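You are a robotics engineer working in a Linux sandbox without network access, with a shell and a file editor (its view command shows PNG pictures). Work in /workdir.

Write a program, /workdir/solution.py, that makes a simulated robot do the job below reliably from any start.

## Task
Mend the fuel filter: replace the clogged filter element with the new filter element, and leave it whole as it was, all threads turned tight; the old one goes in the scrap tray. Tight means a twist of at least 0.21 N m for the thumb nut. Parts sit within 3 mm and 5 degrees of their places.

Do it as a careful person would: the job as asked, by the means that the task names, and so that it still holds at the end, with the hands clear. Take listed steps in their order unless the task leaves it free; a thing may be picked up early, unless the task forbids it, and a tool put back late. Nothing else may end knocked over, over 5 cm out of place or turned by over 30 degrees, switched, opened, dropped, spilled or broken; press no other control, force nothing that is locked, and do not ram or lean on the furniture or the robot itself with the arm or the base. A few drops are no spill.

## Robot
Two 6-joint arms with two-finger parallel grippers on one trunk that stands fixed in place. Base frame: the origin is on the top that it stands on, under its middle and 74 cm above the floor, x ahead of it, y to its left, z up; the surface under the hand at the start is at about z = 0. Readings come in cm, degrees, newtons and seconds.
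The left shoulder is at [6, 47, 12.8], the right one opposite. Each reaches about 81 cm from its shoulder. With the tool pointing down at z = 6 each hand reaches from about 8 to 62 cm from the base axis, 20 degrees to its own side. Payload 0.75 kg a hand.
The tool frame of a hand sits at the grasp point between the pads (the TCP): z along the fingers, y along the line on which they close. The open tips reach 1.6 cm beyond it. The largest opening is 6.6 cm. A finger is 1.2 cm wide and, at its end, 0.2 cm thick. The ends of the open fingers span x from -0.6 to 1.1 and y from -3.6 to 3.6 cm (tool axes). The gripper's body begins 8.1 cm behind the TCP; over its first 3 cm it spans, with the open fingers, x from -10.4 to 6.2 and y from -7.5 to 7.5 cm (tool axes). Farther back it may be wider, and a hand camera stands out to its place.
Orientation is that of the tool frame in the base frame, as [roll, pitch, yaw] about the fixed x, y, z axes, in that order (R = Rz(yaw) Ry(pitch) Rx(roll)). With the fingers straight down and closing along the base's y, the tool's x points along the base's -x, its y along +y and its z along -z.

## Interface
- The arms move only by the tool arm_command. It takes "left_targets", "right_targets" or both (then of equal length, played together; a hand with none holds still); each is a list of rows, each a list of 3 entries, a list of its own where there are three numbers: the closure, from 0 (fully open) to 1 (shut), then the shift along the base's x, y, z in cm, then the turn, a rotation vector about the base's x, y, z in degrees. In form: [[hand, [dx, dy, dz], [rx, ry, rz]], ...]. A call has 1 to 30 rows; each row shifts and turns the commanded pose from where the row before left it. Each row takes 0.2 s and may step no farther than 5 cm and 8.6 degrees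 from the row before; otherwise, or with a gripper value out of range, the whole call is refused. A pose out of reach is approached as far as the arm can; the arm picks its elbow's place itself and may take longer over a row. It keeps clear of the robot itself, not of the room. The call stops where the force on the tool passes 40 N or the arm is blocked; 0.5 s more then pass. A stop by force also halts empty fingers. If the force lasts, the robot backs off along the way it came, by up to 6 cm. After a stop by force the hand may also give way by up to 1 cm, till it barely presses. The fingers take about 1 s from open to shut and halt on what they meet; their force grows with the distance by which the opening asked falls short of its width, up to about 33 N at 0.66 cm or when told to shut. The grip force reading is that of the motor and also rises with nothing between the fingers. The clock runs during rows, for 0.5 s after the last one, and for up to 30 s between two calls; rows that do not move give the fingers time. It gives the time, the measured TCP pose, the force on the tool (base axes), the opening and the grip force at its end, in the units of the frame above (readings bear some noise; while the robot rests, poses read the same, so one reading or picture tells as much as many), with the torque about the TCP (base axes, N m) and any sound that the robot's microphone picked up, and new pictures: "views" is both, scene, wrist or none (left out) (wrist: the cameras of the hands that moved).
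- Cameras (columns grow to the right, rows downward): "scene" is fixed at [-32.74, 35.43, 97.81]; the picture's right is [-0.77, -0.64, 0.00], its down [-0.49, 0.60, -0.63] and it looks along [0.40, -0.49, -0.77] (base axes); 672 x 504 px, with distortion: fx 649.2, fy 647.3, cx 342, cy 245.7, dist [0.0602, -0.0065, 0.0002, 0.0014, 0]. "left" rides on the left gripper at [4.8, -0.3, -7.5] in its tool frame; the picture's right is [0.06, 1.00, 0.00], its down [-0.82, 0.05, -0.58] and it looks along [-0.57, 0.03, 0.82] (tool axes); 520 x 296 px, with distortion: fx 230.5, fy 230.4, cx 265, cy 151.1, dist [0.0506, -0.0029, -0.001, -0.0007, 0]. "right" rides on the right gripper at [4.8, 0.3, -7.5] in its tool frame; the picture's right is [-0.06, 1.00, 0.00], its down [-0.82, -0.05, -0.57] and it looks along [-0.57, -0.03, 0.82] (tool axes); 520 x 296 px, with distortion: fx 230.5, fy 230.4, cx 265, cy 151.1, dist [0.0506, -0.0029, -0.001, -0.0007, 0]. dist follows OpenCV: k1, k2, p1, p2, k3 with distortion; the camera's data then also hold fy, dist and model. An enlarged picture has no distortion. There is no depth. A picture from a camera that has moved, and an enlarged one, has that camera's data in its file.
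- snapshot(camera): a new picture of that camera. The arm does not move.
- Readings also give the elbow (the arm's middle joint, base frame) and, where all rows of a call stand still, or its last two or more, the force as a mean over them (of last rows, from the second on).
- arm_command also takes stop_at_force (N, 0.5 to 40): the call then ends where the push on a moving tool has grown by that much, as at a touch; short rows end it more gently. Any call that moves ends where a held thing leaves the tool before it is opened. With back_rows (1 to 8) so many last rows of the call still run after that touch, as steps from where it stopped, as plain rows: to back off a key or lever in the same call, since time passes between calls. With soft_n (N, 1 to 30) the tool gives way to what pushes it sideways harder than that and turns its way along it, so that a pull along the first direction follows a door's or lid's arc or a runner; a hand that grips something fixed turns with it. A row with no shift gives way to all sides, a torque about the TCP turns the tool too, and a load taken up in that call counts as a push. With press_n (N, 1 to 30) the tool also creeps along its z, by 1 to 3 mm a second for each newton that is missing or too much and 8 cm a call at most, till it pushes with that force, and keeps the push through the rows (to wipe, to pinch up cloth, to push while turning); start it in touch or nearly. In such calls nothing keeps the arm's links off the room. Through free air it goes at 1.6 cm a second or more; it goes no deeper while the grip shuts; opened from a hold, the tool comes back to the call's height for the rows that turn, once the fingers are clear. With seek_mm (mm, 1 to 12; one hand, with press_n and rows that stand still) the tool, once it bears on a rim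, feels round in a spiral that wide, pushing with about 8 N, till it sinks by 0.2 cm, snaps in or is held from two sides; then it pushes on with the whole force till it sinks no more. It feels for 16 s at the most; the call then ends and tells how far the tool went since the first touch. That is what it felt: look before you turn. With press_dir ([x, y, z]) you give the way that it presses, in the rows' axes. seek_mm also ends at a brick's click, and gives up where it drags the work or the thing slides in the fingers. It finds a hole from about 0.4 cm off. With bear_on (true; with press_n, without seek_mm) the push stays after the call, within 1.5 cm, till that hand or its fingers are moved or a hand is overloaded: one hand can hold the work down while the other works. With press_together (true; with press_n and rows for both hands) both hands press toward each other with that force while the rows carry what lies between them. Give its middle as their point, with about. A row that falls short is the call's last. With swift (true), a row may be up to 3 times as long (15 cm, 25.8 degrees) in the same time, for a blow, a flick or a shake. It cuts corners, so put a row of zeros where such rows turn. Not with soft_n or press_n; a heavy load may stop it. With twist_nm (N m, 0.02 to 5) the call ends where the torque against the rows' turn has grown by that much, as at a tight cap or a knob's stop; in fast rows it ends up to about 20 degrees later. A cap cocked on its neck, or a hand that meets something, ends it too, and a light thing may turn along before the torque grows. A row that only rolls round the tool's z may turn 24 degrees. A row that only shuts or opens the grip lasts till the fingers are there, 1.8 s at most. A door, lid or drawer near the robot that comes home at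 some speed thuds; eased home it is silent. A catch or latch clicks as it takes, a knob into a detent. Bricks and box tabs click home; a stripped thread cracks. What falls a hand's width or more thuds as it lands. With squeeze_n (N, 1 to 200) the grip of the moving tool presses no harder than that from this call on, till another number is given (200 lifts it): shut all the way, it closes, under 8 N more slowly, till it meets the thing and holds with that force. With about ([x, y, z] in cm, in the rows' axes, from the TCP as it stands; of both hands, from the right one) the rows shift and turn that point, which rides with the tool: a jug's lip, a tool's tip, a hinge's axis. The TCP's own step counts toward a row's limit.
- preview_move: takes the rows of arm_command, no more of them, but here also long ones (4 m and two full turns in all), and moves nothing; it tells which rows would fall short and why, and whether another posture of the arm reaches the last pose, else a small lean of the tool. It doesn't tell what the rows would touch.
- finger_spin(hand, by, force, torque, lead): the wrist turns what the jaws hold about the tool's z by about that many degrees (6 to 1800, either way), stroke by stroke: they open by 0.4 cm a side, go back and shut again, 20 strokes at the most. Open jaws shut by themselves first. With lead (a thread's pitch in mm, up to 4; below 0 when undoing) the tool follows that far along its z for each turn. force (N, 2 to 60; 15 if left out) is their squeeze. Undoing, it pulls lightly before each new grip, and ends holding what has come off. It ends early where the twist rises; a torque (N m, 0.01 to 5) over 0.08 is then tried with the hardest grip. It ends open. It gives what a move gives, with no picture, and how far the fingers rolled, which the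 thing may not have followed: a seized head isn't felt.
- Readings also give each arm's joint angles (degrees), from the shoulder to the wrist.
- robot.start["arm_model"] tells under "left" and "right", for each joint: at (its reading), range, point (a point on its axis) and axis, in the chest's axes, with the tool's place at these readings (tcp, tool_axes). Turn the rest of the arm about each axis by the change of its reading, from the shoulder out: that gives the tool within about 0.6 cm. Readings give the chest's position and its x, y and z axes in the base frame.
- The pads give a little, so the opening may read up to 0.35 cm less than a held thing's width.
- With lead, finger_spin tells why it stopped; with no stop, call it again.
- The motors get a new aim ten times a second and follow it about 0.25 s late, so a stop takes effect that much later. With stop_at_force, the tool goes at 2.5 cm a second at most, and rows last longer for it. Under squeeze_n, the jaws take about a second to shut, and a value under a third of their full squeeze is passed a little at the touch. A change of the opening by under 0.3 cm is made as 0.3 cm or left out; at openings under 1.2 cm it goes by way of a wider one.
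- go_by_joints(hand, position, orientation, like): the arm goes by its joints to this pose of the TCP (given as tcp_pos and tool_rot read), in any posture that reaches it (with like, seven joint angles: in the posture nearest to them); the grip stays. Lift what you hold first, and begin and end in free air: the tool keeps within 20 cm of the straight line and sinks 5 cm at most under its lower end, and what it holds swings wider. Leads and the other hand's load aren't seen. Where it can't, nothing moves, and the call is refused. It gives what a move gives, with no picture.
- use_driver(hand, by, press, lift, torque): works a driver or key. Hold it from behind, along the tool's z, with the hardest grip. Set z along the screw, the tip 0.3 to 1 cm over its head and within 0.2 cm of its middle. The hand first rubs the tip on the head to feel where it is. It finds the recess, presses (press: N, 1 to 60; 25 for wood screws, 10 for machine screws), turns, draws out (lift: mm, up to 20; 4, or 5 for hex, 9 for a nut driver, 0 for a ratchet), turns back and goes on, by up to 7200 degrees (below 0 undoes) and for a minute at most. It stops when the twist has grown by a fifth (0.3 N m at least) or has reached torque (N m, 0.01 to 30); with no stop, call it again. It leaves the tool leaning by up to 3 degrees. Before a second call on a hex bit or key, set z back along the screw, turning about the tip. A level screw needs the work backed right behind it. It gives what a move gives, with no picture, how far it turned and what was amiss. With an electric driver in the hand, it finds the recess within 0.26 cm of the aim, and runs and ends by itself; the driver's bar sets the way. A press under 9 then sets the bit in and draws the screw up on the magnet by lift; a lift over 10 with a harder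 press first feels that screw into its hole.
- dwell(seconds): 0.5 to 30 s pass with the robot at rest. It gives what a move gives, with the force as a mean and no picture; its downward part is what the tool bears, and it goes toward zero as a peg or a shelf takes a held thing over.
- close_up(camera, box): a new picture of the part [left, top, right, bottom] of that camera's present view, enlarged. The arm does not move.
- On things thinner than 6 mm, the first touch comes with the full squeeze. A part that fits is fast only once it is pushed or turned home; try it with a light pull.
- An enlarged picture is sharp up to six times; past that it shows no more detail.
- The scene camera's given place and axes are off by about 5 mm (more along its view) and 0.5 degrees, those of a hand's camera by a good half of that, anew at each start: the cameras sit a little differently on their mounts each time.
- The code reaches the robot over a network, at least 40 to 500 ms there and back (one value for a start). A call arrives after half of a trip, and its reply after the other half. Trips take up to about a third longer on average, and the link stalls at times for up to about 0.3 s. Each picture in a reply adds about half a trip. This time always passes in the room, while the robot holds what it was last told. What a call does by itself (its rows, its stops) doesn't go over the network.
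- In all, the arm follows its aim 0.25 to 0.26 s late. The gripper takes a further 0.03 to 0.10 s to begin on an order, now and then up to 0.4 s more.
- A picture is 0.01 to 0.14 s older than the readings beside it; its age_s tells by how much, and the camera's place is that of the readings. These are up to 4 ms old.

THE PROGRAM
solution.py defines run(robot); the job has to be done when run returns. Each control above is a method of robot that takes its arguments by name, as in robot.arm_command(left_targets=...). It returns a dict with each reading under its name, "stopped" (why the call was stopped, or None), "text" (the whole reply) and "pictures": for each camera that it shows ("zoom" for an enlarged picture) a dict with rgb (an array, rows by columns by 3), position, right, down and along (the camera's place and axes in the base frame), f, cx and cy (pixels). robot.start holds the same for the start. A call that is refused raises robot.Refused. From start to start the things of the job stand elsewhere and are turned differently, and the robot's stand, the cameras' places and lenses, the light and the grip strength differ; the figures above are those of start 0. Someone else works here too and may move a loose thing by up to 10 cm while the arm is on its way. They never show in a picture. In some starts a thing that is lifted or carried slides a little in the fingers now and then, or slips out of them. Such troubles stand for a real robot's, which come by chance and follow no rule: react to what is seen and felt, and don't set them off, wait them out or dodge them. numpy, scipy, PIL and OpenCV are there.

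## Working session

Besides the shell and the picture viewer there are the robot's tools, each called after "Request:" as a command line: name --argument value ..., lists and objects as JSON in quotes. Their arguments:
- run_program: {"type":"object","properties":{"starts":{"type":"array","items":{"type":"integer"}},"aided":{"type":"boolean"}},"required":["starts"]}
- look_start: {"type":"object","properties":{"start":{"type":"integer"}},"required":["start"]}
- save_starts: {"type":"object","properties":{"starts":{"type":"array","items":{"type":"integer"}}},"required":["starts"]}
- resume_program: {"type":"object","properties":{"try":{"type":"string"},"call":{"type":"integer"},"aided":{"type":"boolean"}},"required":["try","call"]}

Start 0 reads:
clock: 0.0
left_tcp_pos: [29.98, 46.94, 32.4]
left_tool_rot: [179.9, -1.0, -179.9]
left_contact_force: [0.0, -0.1, -0.3]
left_moment: [0.03, 0.01, 0.0]
left_width: 6.59
left_grip_force: 0.0
left_joint angles: [0.2, -19.1, 0.0, 91.1, -0.1, 109.0, 0.2]
left_elbow: [1.78, 47.01, 43.11]
right_tcp_pos: [27.98, -41.81, 32.4]
right_tool_rot: [-179.8, -0.9, -179.9]
right_contact_force: [0.3, 0.2, 0.7]
right_moment: [0.01, -0.02, -0.01]
right_width: 6.59
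right_grip_force: 0.1
right_joint angles: [13.2, -21.7, 0.0, 93.2, 0.0, 109.4, 13.1]
right_elbow: [0.61, -48.29, 42.89]
chest position: [0.0, 0.01, 12.8]
chest axes: [[1.0, 0.0004, 0.0], [-0.0004, 1.0, 0.0], [0.0, 0.0, 1.0]]
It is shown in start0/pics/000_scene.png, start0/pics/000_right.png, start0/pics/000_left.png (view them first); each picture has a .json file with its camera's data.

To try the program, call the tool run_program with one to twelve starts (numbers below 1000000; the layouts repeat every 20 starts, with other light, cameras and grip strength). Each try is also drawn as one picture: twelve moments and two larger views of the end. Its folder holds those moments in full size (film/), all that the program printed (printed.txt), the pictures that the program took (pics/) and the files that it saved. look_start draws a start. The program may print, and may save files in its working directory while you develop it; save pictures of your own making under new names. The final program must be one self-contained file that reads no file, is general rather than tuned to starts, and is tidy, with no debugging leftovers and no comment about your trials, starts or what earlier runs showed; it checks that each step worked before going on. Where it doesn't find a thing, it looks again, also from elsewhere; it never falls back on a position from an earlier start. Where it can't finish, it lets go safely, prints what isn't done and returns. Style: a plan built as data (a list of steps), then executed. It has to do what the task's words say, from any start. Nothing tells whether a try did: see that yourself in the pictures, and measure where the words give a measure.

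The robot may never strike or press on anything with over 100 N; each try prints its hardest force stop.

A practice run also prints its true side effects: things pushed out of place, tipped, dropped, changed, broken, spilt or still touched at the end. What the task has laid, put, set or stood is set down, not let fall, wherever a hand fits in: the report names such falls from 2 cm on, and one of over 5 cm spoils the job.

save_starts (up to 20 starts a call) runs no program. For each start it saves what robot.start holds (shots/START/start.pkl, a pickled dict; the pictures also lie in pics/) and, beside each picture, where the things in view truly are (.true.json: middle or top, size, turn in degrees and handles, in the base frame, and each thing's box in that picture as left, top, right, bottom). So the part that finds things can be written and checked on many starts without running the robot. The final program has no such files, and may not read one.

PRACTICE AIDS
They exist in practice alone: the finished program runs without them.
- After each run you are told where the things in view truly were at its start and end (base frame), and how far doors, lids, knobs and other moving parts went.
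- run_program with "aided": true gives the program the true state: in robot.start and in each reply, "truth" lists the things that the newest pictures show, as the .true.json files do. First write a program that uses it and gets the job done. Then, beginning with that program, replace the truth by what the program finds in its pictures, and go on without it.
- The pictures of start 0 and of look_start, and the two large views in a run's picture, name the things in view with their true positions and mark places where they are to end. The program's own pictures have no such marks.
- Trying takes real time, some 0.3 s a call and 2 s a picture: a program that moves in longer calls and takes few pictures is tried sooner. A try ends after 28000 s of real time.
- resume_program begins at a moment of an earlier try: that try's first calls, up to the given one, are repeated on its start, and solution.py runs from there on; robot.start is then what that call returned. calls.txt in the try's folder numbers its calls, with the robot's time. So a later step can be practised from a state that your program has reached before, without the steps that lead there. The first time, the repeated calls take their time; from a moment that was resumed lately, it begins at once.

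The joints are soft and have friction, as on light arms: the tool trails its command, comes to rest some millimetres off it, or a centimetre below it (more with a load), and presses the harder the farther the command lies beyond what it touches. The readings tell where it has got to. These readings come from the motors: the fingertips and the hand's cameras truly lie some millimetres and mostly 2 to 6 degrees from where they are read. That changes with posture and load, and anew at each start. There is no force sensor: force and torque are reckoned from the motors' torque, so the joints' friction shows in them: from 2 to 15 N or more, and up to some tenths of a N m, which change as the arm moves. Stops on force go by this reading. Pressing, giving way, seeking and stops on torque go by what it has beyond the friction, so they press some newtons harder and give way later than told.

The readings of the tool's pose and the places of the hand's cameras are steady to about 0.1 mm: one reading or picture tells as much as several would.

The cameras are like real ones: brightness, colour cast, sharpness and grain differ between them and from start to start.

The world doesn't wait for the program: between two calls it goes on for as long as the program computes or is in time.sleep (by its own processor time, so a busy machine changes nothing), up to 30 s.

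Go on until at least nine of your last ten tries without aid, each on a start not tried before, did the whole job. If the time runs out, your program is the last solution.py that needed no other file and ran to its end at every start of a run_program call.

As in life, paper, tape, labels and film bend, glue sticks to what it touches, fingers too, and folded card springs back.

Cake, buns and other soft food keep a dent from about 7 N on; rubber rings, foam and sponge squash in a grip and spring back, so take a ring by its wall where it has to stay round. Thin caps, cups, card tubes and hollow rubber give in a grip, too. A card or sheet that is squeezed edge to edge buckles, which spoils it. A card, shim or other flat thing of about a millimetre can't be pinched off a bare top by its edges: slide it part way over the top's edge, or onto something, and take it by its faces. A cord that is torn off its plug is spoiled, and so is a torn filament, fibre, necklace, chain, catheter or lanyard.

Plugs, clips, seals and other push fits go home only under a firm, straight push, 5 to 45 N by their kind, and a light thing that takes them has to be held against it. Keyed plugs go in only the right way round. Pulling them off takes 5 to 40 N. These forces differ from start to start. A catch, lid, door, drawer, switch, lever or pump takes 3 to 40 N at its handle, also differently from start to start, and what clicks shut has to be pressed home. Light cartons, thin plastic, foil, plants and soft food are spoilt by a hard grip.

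```bash
cd /workdir; ls -laR . | head -50; cat start0/pics/*.json; nproc; free -g; python3 -c "import numpy, scipy, cv2, PIL; print(numpy.__version__, scipy.__version__, cv2.__version__, PIL.__version__)"; python3 --version; pip list 2>/dev/null
```

```text
.:
total 16
drwxr-xr-x  4 agent agent 4096 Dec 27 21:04 .
drwxr-xr-x 22 root  root  4096 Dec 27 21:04 ..
drwxr-xr-x  2 agent agent 4096 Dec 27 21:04 pics
drwxr-xr-x  3 agent agent 4096 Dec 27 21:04 start0

./pics:
total 8
drwxr-xr-x 2 agent agent 4096 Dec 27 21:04 .
drwxr-xr-x 4 agent agent 4096 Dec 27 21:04 ..

./start0:
total 12
drwxr-xr-x 3 agent agent 4096 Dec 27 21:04 .
drwxr-xr-x 4 agent agent 4096 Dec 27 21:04 ..
drwxr-xr-x 2 agent agent 4096 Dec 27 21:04 pics

./start0/pics:
total 864
drwxr-xr-x 2 agent agent   4096 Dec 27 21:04 .
drwxr-xr-x 3 agent agent   4096 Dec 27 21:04 ..
-rw-r--r-- 1 agent agent    274 Jan  1  1970 000_left.json
-rw-r--r-- 1 agent agent 213760 Jan  1  1970 000_left.png
-rw-r--r-- 1 agent agent    275 Jan  1  1970 000_right.json
-rw-r--r-- 1 agent agent 176022 Jan  1  1970 000_right.png
-rw-r--r-- 1 agent agent    275 Jan  1  1970 000_scene.json
-rw-r--r-- 1 agent agent 470788 Jan  1  1970 000_scene.png
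{"position": [25.39, 46.62, 40.11], "right": [-0.0609, 0.9981, 0.0016], "down": [0.8259, 0.0495, 0.5616], "along": [0.5605, 0.0356, -0.8274], "f": 230.5, "cx": 265.0, "cy": 151.1, "fy": 230.4, "dist": [0.0506, -0.0029, -0.001, -0.0007, 0], "model": "radial", "age_s": 0.048}{"position": [23.47, -41.47, 39.97], "right": [0.0586, 0.9983, -0.0056], "down": [0.8259, -0.0452, 0.562], "along": [0.5608, -0.0377, -0.8271], "f": 230.5, "cx": 265.0, "cy": 151.1, "fy": 230.4, "dist": [0.0506, -0.0029, -0.001, -0.0007, 0], "model": "radial", "age_s": 0.02}{"position": [-32.74, 35.43, 97.81], "right": [-0.7698, -0.6383, 0.0], "down": [-0.4935, 0.5952, -0.6342], "along": [0.4048, -0.4882, -0.7732], "f": 649.2, "cx": 342.0, "cy": 245.7, "fy": 647.3, "dist": [0.0602, -0.0065, 0.0002, 0.0014, 0], "model": "radial", "age_s": 0.041}2
               total        used        free      shared  buff/cache   available
Mem:               3           0           3           0           0           3
Swap:              0           0           0
2.3.5 1.16.1 4.12.0 12.3.0
Python 3.13.15
```

View /workdir/start0/pics/000_scene.png

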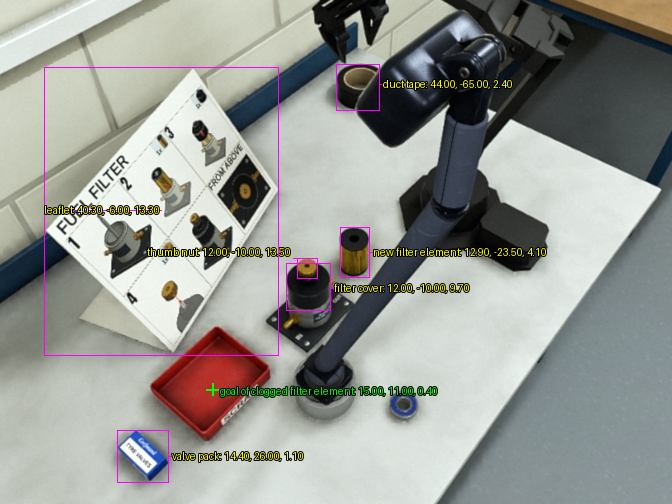

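View /workdir/start0/pics/000_right.png

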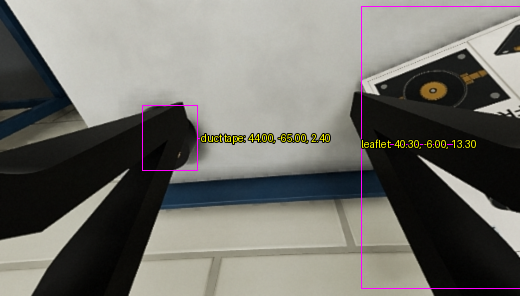

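View /workdir/start0/pics/000_left.png

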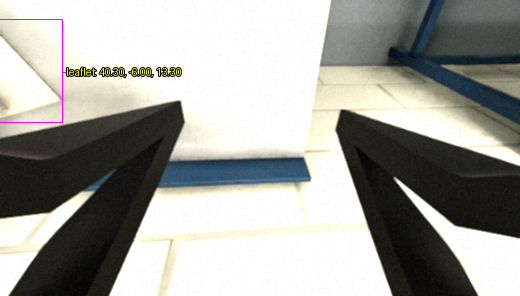

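Request:
save_starts --starts '[0,1,2,3,4,5,6,7,8,9,10,11,12,13,14,15,16,17,18,19]'

```text
shots/0: start.pkl, pics/000_scene.true.json, pics/000_right.true.json, pics/000_left.true.json
shots/1: start.pkl, pics/000_scene.true.json, pics/000_right.true.json, pics/000_left.true.json
shots/2: start.pkl, pics/000_scene.true.json, pics/000_right.true.json, pics/000_left.true.json
shots/3: start.pkl, pics/000_scene.true.json, pics/000_right.true.json, pics/000_left.true.json
shots/4: start.pkl, pics/000_scene.true.json, pics/000_right.true.json, pics/000_left.true.json
shots/5: start.pkl, pics/000_scene.true.json, pics/000_right.true.json, pics/000_left.true.json
shots/6: start.pkl, pics/000_scene.true.json, pics/000_right.true.json, pics/000_left.true.json
shots/7: start.pkl, pics/000_scene.true.json, pics/000_right.true.json, pics/000_left.true.json
shots/8: start.pkl, pics/000_scene.true.json, pics/000_right.true.json, pics/000_left.true.json
shots/9: start.pkl, pics/000_scene.true.json, pics/000_right.true.json, pics/000_left.true.json
shots/10: start.pkl, pics/000_scene.true.json, pics/000_right.true.json, pics/000_left.true.json
shots/11: start.pkl, pics/000_scene.true.json, pics/000_right.true.json, pics/000_left.true.json
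shots/12: start.pkl, pics/000_scene.true.json, pics/000_right.true.json, pics/000_left.true.json
shots/13: start.pkl, pics/000_scene.true.json, pics/000_right.true.json, pics/000_left.true.json
shots/14: start.pkl, pics/000_scene.true.json, pics/000_right.true.json, pics/000_left.true.json
shots/15: start.pkl, pics/000_scene.true.json, pics/000_right.true.json, pics/000_left.true.json
shots/16: start.pkl, pics/000_scene.true.json, pics/000_right.true.json, pics/000_left.true.json
shots/17: start.pkl, pics/000_scene.true.json, pics/000_right.true.json, pics/000_left.true.json
shots/18: start.pkl, pics/000_scene.true.json, pics/000_right.true.json, pics/000_left.true.json
shots/19: start.pkl, pics/000_scene.true.json, pics/000_right.true.json, pics/000_left.true.json
```

Request:
look_start --start 1

```text
clock: 0.0
left_tcp_pos: [28.59, 20.94, 29.26]
left_tool_rot: [179.2, -0.7, 179.9]
left_contact_force: [-0.8, 0.0, -0.3]
left_moment: [0.01, 0.02, 0.02]
left_width: 6.6
left_grip_force: 0.0
left_joint angles: [49.1, -0.8, 0.0, 78.5, 0.1, 103.3, 48.9]
left_elbow: [9.61, 42.8, 42.91]
right_tcp_pos: [27.75, -7.68, 29.07]
right_tool_rot: [-178.8, -0.6, -179.4]
right_contact_force: [0.1, 0.1, 0.8]
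right_moment: [0.01, 0.0, 0.01]
right_width: 6.6
right_grip_force: 0.1
right_joint angles: [61.0, 23.8, 0.0, 44.2, 0.0, 113.3, 60.4]
right_elbow: [14.49, -31.6, 37.81]
chest position: [0.01, -0.01, 12.8]
chest axes: [[1.0, 0.0004, 0.0], [-0.0004, 1.0, 0.0], [0.0, 0.0, 1.0]]
pictures: runs/002_start1/pics/000_scene.png, runs/002_start1/pics/000_right.png, runs/002_start1/pics/000_left.png
```

```bash
cd /workdir; cat shots/0/pics/000_scene.true.json; echo; python3 -c "
import pickle
s=pickle.load(open('shots/0/start.pkl','rb'))
for k,v in s.items():
    if k=='pictures':
        for c,p in v.items(): print(c,{a:(b if a!='rgb' else b.shape) for a,b in p.items()})
    else: print(k,':',v)
"
python3 -c "
from PIL import Image
for j in range(0,20,4):
    W=Image.new('RGB',(1344,1008))
    for i in range(4):
        W.paste(Image.open(f'shots/{i+j}/pics/000_scene.png'),((i%2)*672,(i//2)*504))
    W.save(f'pics/mont{j}.png')
"
```

```text
{"time_s": 0.0, "things": [{"name": "new filter element", "centre": [12.9, -23.5, 4.1], "size": [5.4, 5.4, 8.2], "yaw": -125.0, "tilt": 0, "foot_top_z": [0.0, 8.2], "box": [340, 227, 369, 277]}, {"name": "filter cover", "centre": [12.0, -10.0, 9.7], "size": [7.4, 7.4, 5.8], "yaw": -90.0, "tilt": 0, "foot_top_z": [6.8, 12.6], "box": [286, 263, 330, 310]}, {"name": "thumb nut", "centre": [12.0, -10.0, 13.5], "size": [3.2, 3.2, 1.8], "yaw": -90.0, "tilt": 0, "foot_top_z": [12.6, 14.4], "box": [297, 258, 317, 278]}, {"name": "scrap", "top": [15.0, 11.0, 0.4], "size": [14.4, 12.4], "yaw": -90.0}, {"name": "duct tape", "centre": [44.0, -65.0, 2.4], "size": [11.5, 11.5, 4.8], "yaw": -30.0, "tilt": 0, "foot_top_z": [0.0, 4.8], "box": [336, 64, 379, 110]}, {"name": "valve pack", "centre": [14.4, 26.0, 1.1], "size": [7.0, 3.6, 2.2], "yaw": 180.0, "tilt":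 0, "foot_top_z": [0.0, 2.2], "box": [117, 430, 168, 482]}, {"name": "leaflet", "centre": [40.3, -6.0, 13.3], "size": [42.0, 19.3, 26.5], "yaw": -72.0, "tilt": 0, "foot_top_z": [0.0, 26.5], "box": [44, 67, 278, 355]}]}
stopped : None
text : clock: 0.0
left_tcp_pos: [29.98, 46.94, 32.4]
left_tool_rot: [179.9, -1.0, -179.9]
left_contact_force: [0.0, -0.1, -0.3]
left_moment: [0.03, 0.01, 0.0]
left_width: 6.59
left_grip_force: 0.0
left_joint angles: [0.2, -19.1, 0.0, 91.1, -0.1, 109.0, 0.2]
left_elbow: [1.78, 47.01, 43.11]
right_tcp_pos: [27.98, -41.81, 32.4]
right_tool_rot: [-179.8, -0.9, -179.9]
right_contact_force: [0.3, 0.2, 0.7]
right_moment: [0.01, -0.02, -0.01]
right_width: 6.59
right_grip_force: 0.1
right_joint angles: [13.2, -21.7, 0.0, 93.2, 0.0, 109.4, 13.1]
right_elbow: [0.61, -48.29, 42.89]
chest position: [0.0, 0.01, 12.8]
chest axes: [[1.0, 0.0004, 0.0], [-0.0004, 1.0, 0.0], [0.0, 0.0, 1.0]]
clock : 0.0
left_tcp_pos : [29.98, 46.94, 32.4]
left_tool_rot : [179.9, -1.0, -179.9]
left_contact_force : [0.0, -0.1, -0.3]
left_moment : [0.03, 0.01, 0.0]
left_width : 6.59
left_grip_force : 0.0
left_joint angles : [0.2, -19.1, 0.0, 91.1, -0.1, 109.0, 0.2]
left_elbow : [1.78, 47.01, 43.11]
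right_tcp_pos : [27.98, -41.81, 32.4]
right_tool_rot : [-179.8, -0.9, -179.9]
right_contact_force : [0.3, 0.2, 0.7]
right_moment : [0.01, -0.02, -0.01]
right_width : 6.59
right_grip_force : 0.1
right_joint angles : [13.2, -21.7, 0.0, 93.2, 0.0, 109.4, 13.1]
right_elbow : [0.61, -48.29, 42.89]
chest position : [0.0, 0.01, 12.8]
chest axes : [[1.0, 0.0004, 0.0], [-0.0004, 1.0, 0.0], [0.0, 0.0, 1.0]]
scene {'position': array([-32.74,  35.43,  97.81]), 'right': array([-0.7698, -0.6383,  0.    ]), 'down': array([-0.4935,  0.5952, -0.6342]), 'along': array([ 0.4048, -0.4882, -0.7732]), 'f': 649.2, 'cx': 342.0, 'cy': 245.7, 'fy': 647.3, 'dist': array([ 0.0602, -0.0065,  0.0002,  0.0014,  0.    ]), 'model': 'radial', 'age_s': 0.041, 'rgb': (504, 672, 3)}
right {'position': array([ 23.47, -41.47,  39.97]), 'right': array([ 0.0586,  0.9983, -0.0056]), 'down': array([ 0.8259, -0.0452,  0.562 ]), 'along': array([ 0.5608, -0.0377, -0.8271]), 'f': 230.5, 'cx': 265.0, 'cy': 151.1, 'fy': 230.4, 'dist': array([ 0.0506, -0.0029, -0.001 , -0.0007,  0.    ]), 'model': 'radial', 'age_s': 0.02, 'rgb': (296, 520, 3)}
left {'position': array([25.39, 46.62, 40.11]), 'right': array([-0.0609,  0.9981,  0.0016]), 'down': array([0.8259, 0.0495, 0.5616]), 'along': array([ 0.5605,  0.0356, -0.8274]), 'f': 230.5, 'cx': 265.0, 'cy': 151.1, 'fy': 230.4, 'dist': array([ 0.0506, -0.0029, -0.001 , -0.0007,  0.    ]), 'model': 'radial', 'age_s': 0.048, 'rgb': (296, 520, 3)}
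arm_model : {'left': {'at': [0.21, -19.09, 0.01, 91.1, -0.08, 108.99, 0.21], 'range': [[-175.0, 175.0], [-104.0, 70.0], [0.0, 0.0], [2.0, 178.0], [-175.0, 175.0], [-105.0, 126.0], [-175.0, 175.0]], 'point': [[6.0, 47.0, -4.8], [6.0, 47.0, 0.0], [6.0, 47.0, 0.0], [1.82, 47.02, 30.3], [20.84, 46.95, 36.48], [30.35, 46.91, 39.57], [30.17, 46.92, 29.09]], 'axis': [[0.0, 0.0, -1.0], [0.0037, 1.0, 0.0], [0.0, 0.0, 0.0], [0.0037, 1.0, 0.0], [-0.9511, 0.0035, -0.3088], [0.0032, 1.0, 0.0013], [0.0175, -0.0014, 0.9998]], 'slides': [False, False, False, False, False, False, False], 'tcp': [30.01, 46.94, 19.6], 'tool_axes': [[-0.9999, -0.0012, 0.0167], [-0.0011, 1.0, 0.0014], [-0.0167, 0.0014, -0.9999]]}, 'right': {'at': [13.25, -21.66, 0.0, 93.24, 0.01, 109.42, 13.14], 'range': [[-175.0, 175.0], [-104.0, 70.0], [0.0, 0.0], [2.0, 178.0], [-175.0, 175.0], [-105.0, 126.0], [-175.0, 175.0]], 'point': [[6.0, -47.0, -4.8], [6.0, -47.0, 0.0], [6.0, -47.0, 0.0], [0.61, -48.27, 30.08], [19.08, -43.92, 36.4], [28.31, -41.75, 39.56], [28.14, -41.79, 29.09]], 'axis': [[0.0, 0.0, 1.0], [-0.2292, 0.9734, 0.0], [0.0, 0.0, 0.0], [-0.2292, 0.9734, 0.0], [0.9235, 0.2174, 0.3161], [-0.2292, 0.9734, 0.0002], [-0.0169, -0.0038, -0.9999]], 'slides': [False, False, False, False, False, False, False], 'tcp': [27.98, -41.82, 19.59], 'tool_axes': [[-0.9999, -0.0011, 0.0161], [-0.0011, 1.0, -0.0038], [-0.0161, -0.0038, -0.9999]]}}
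```

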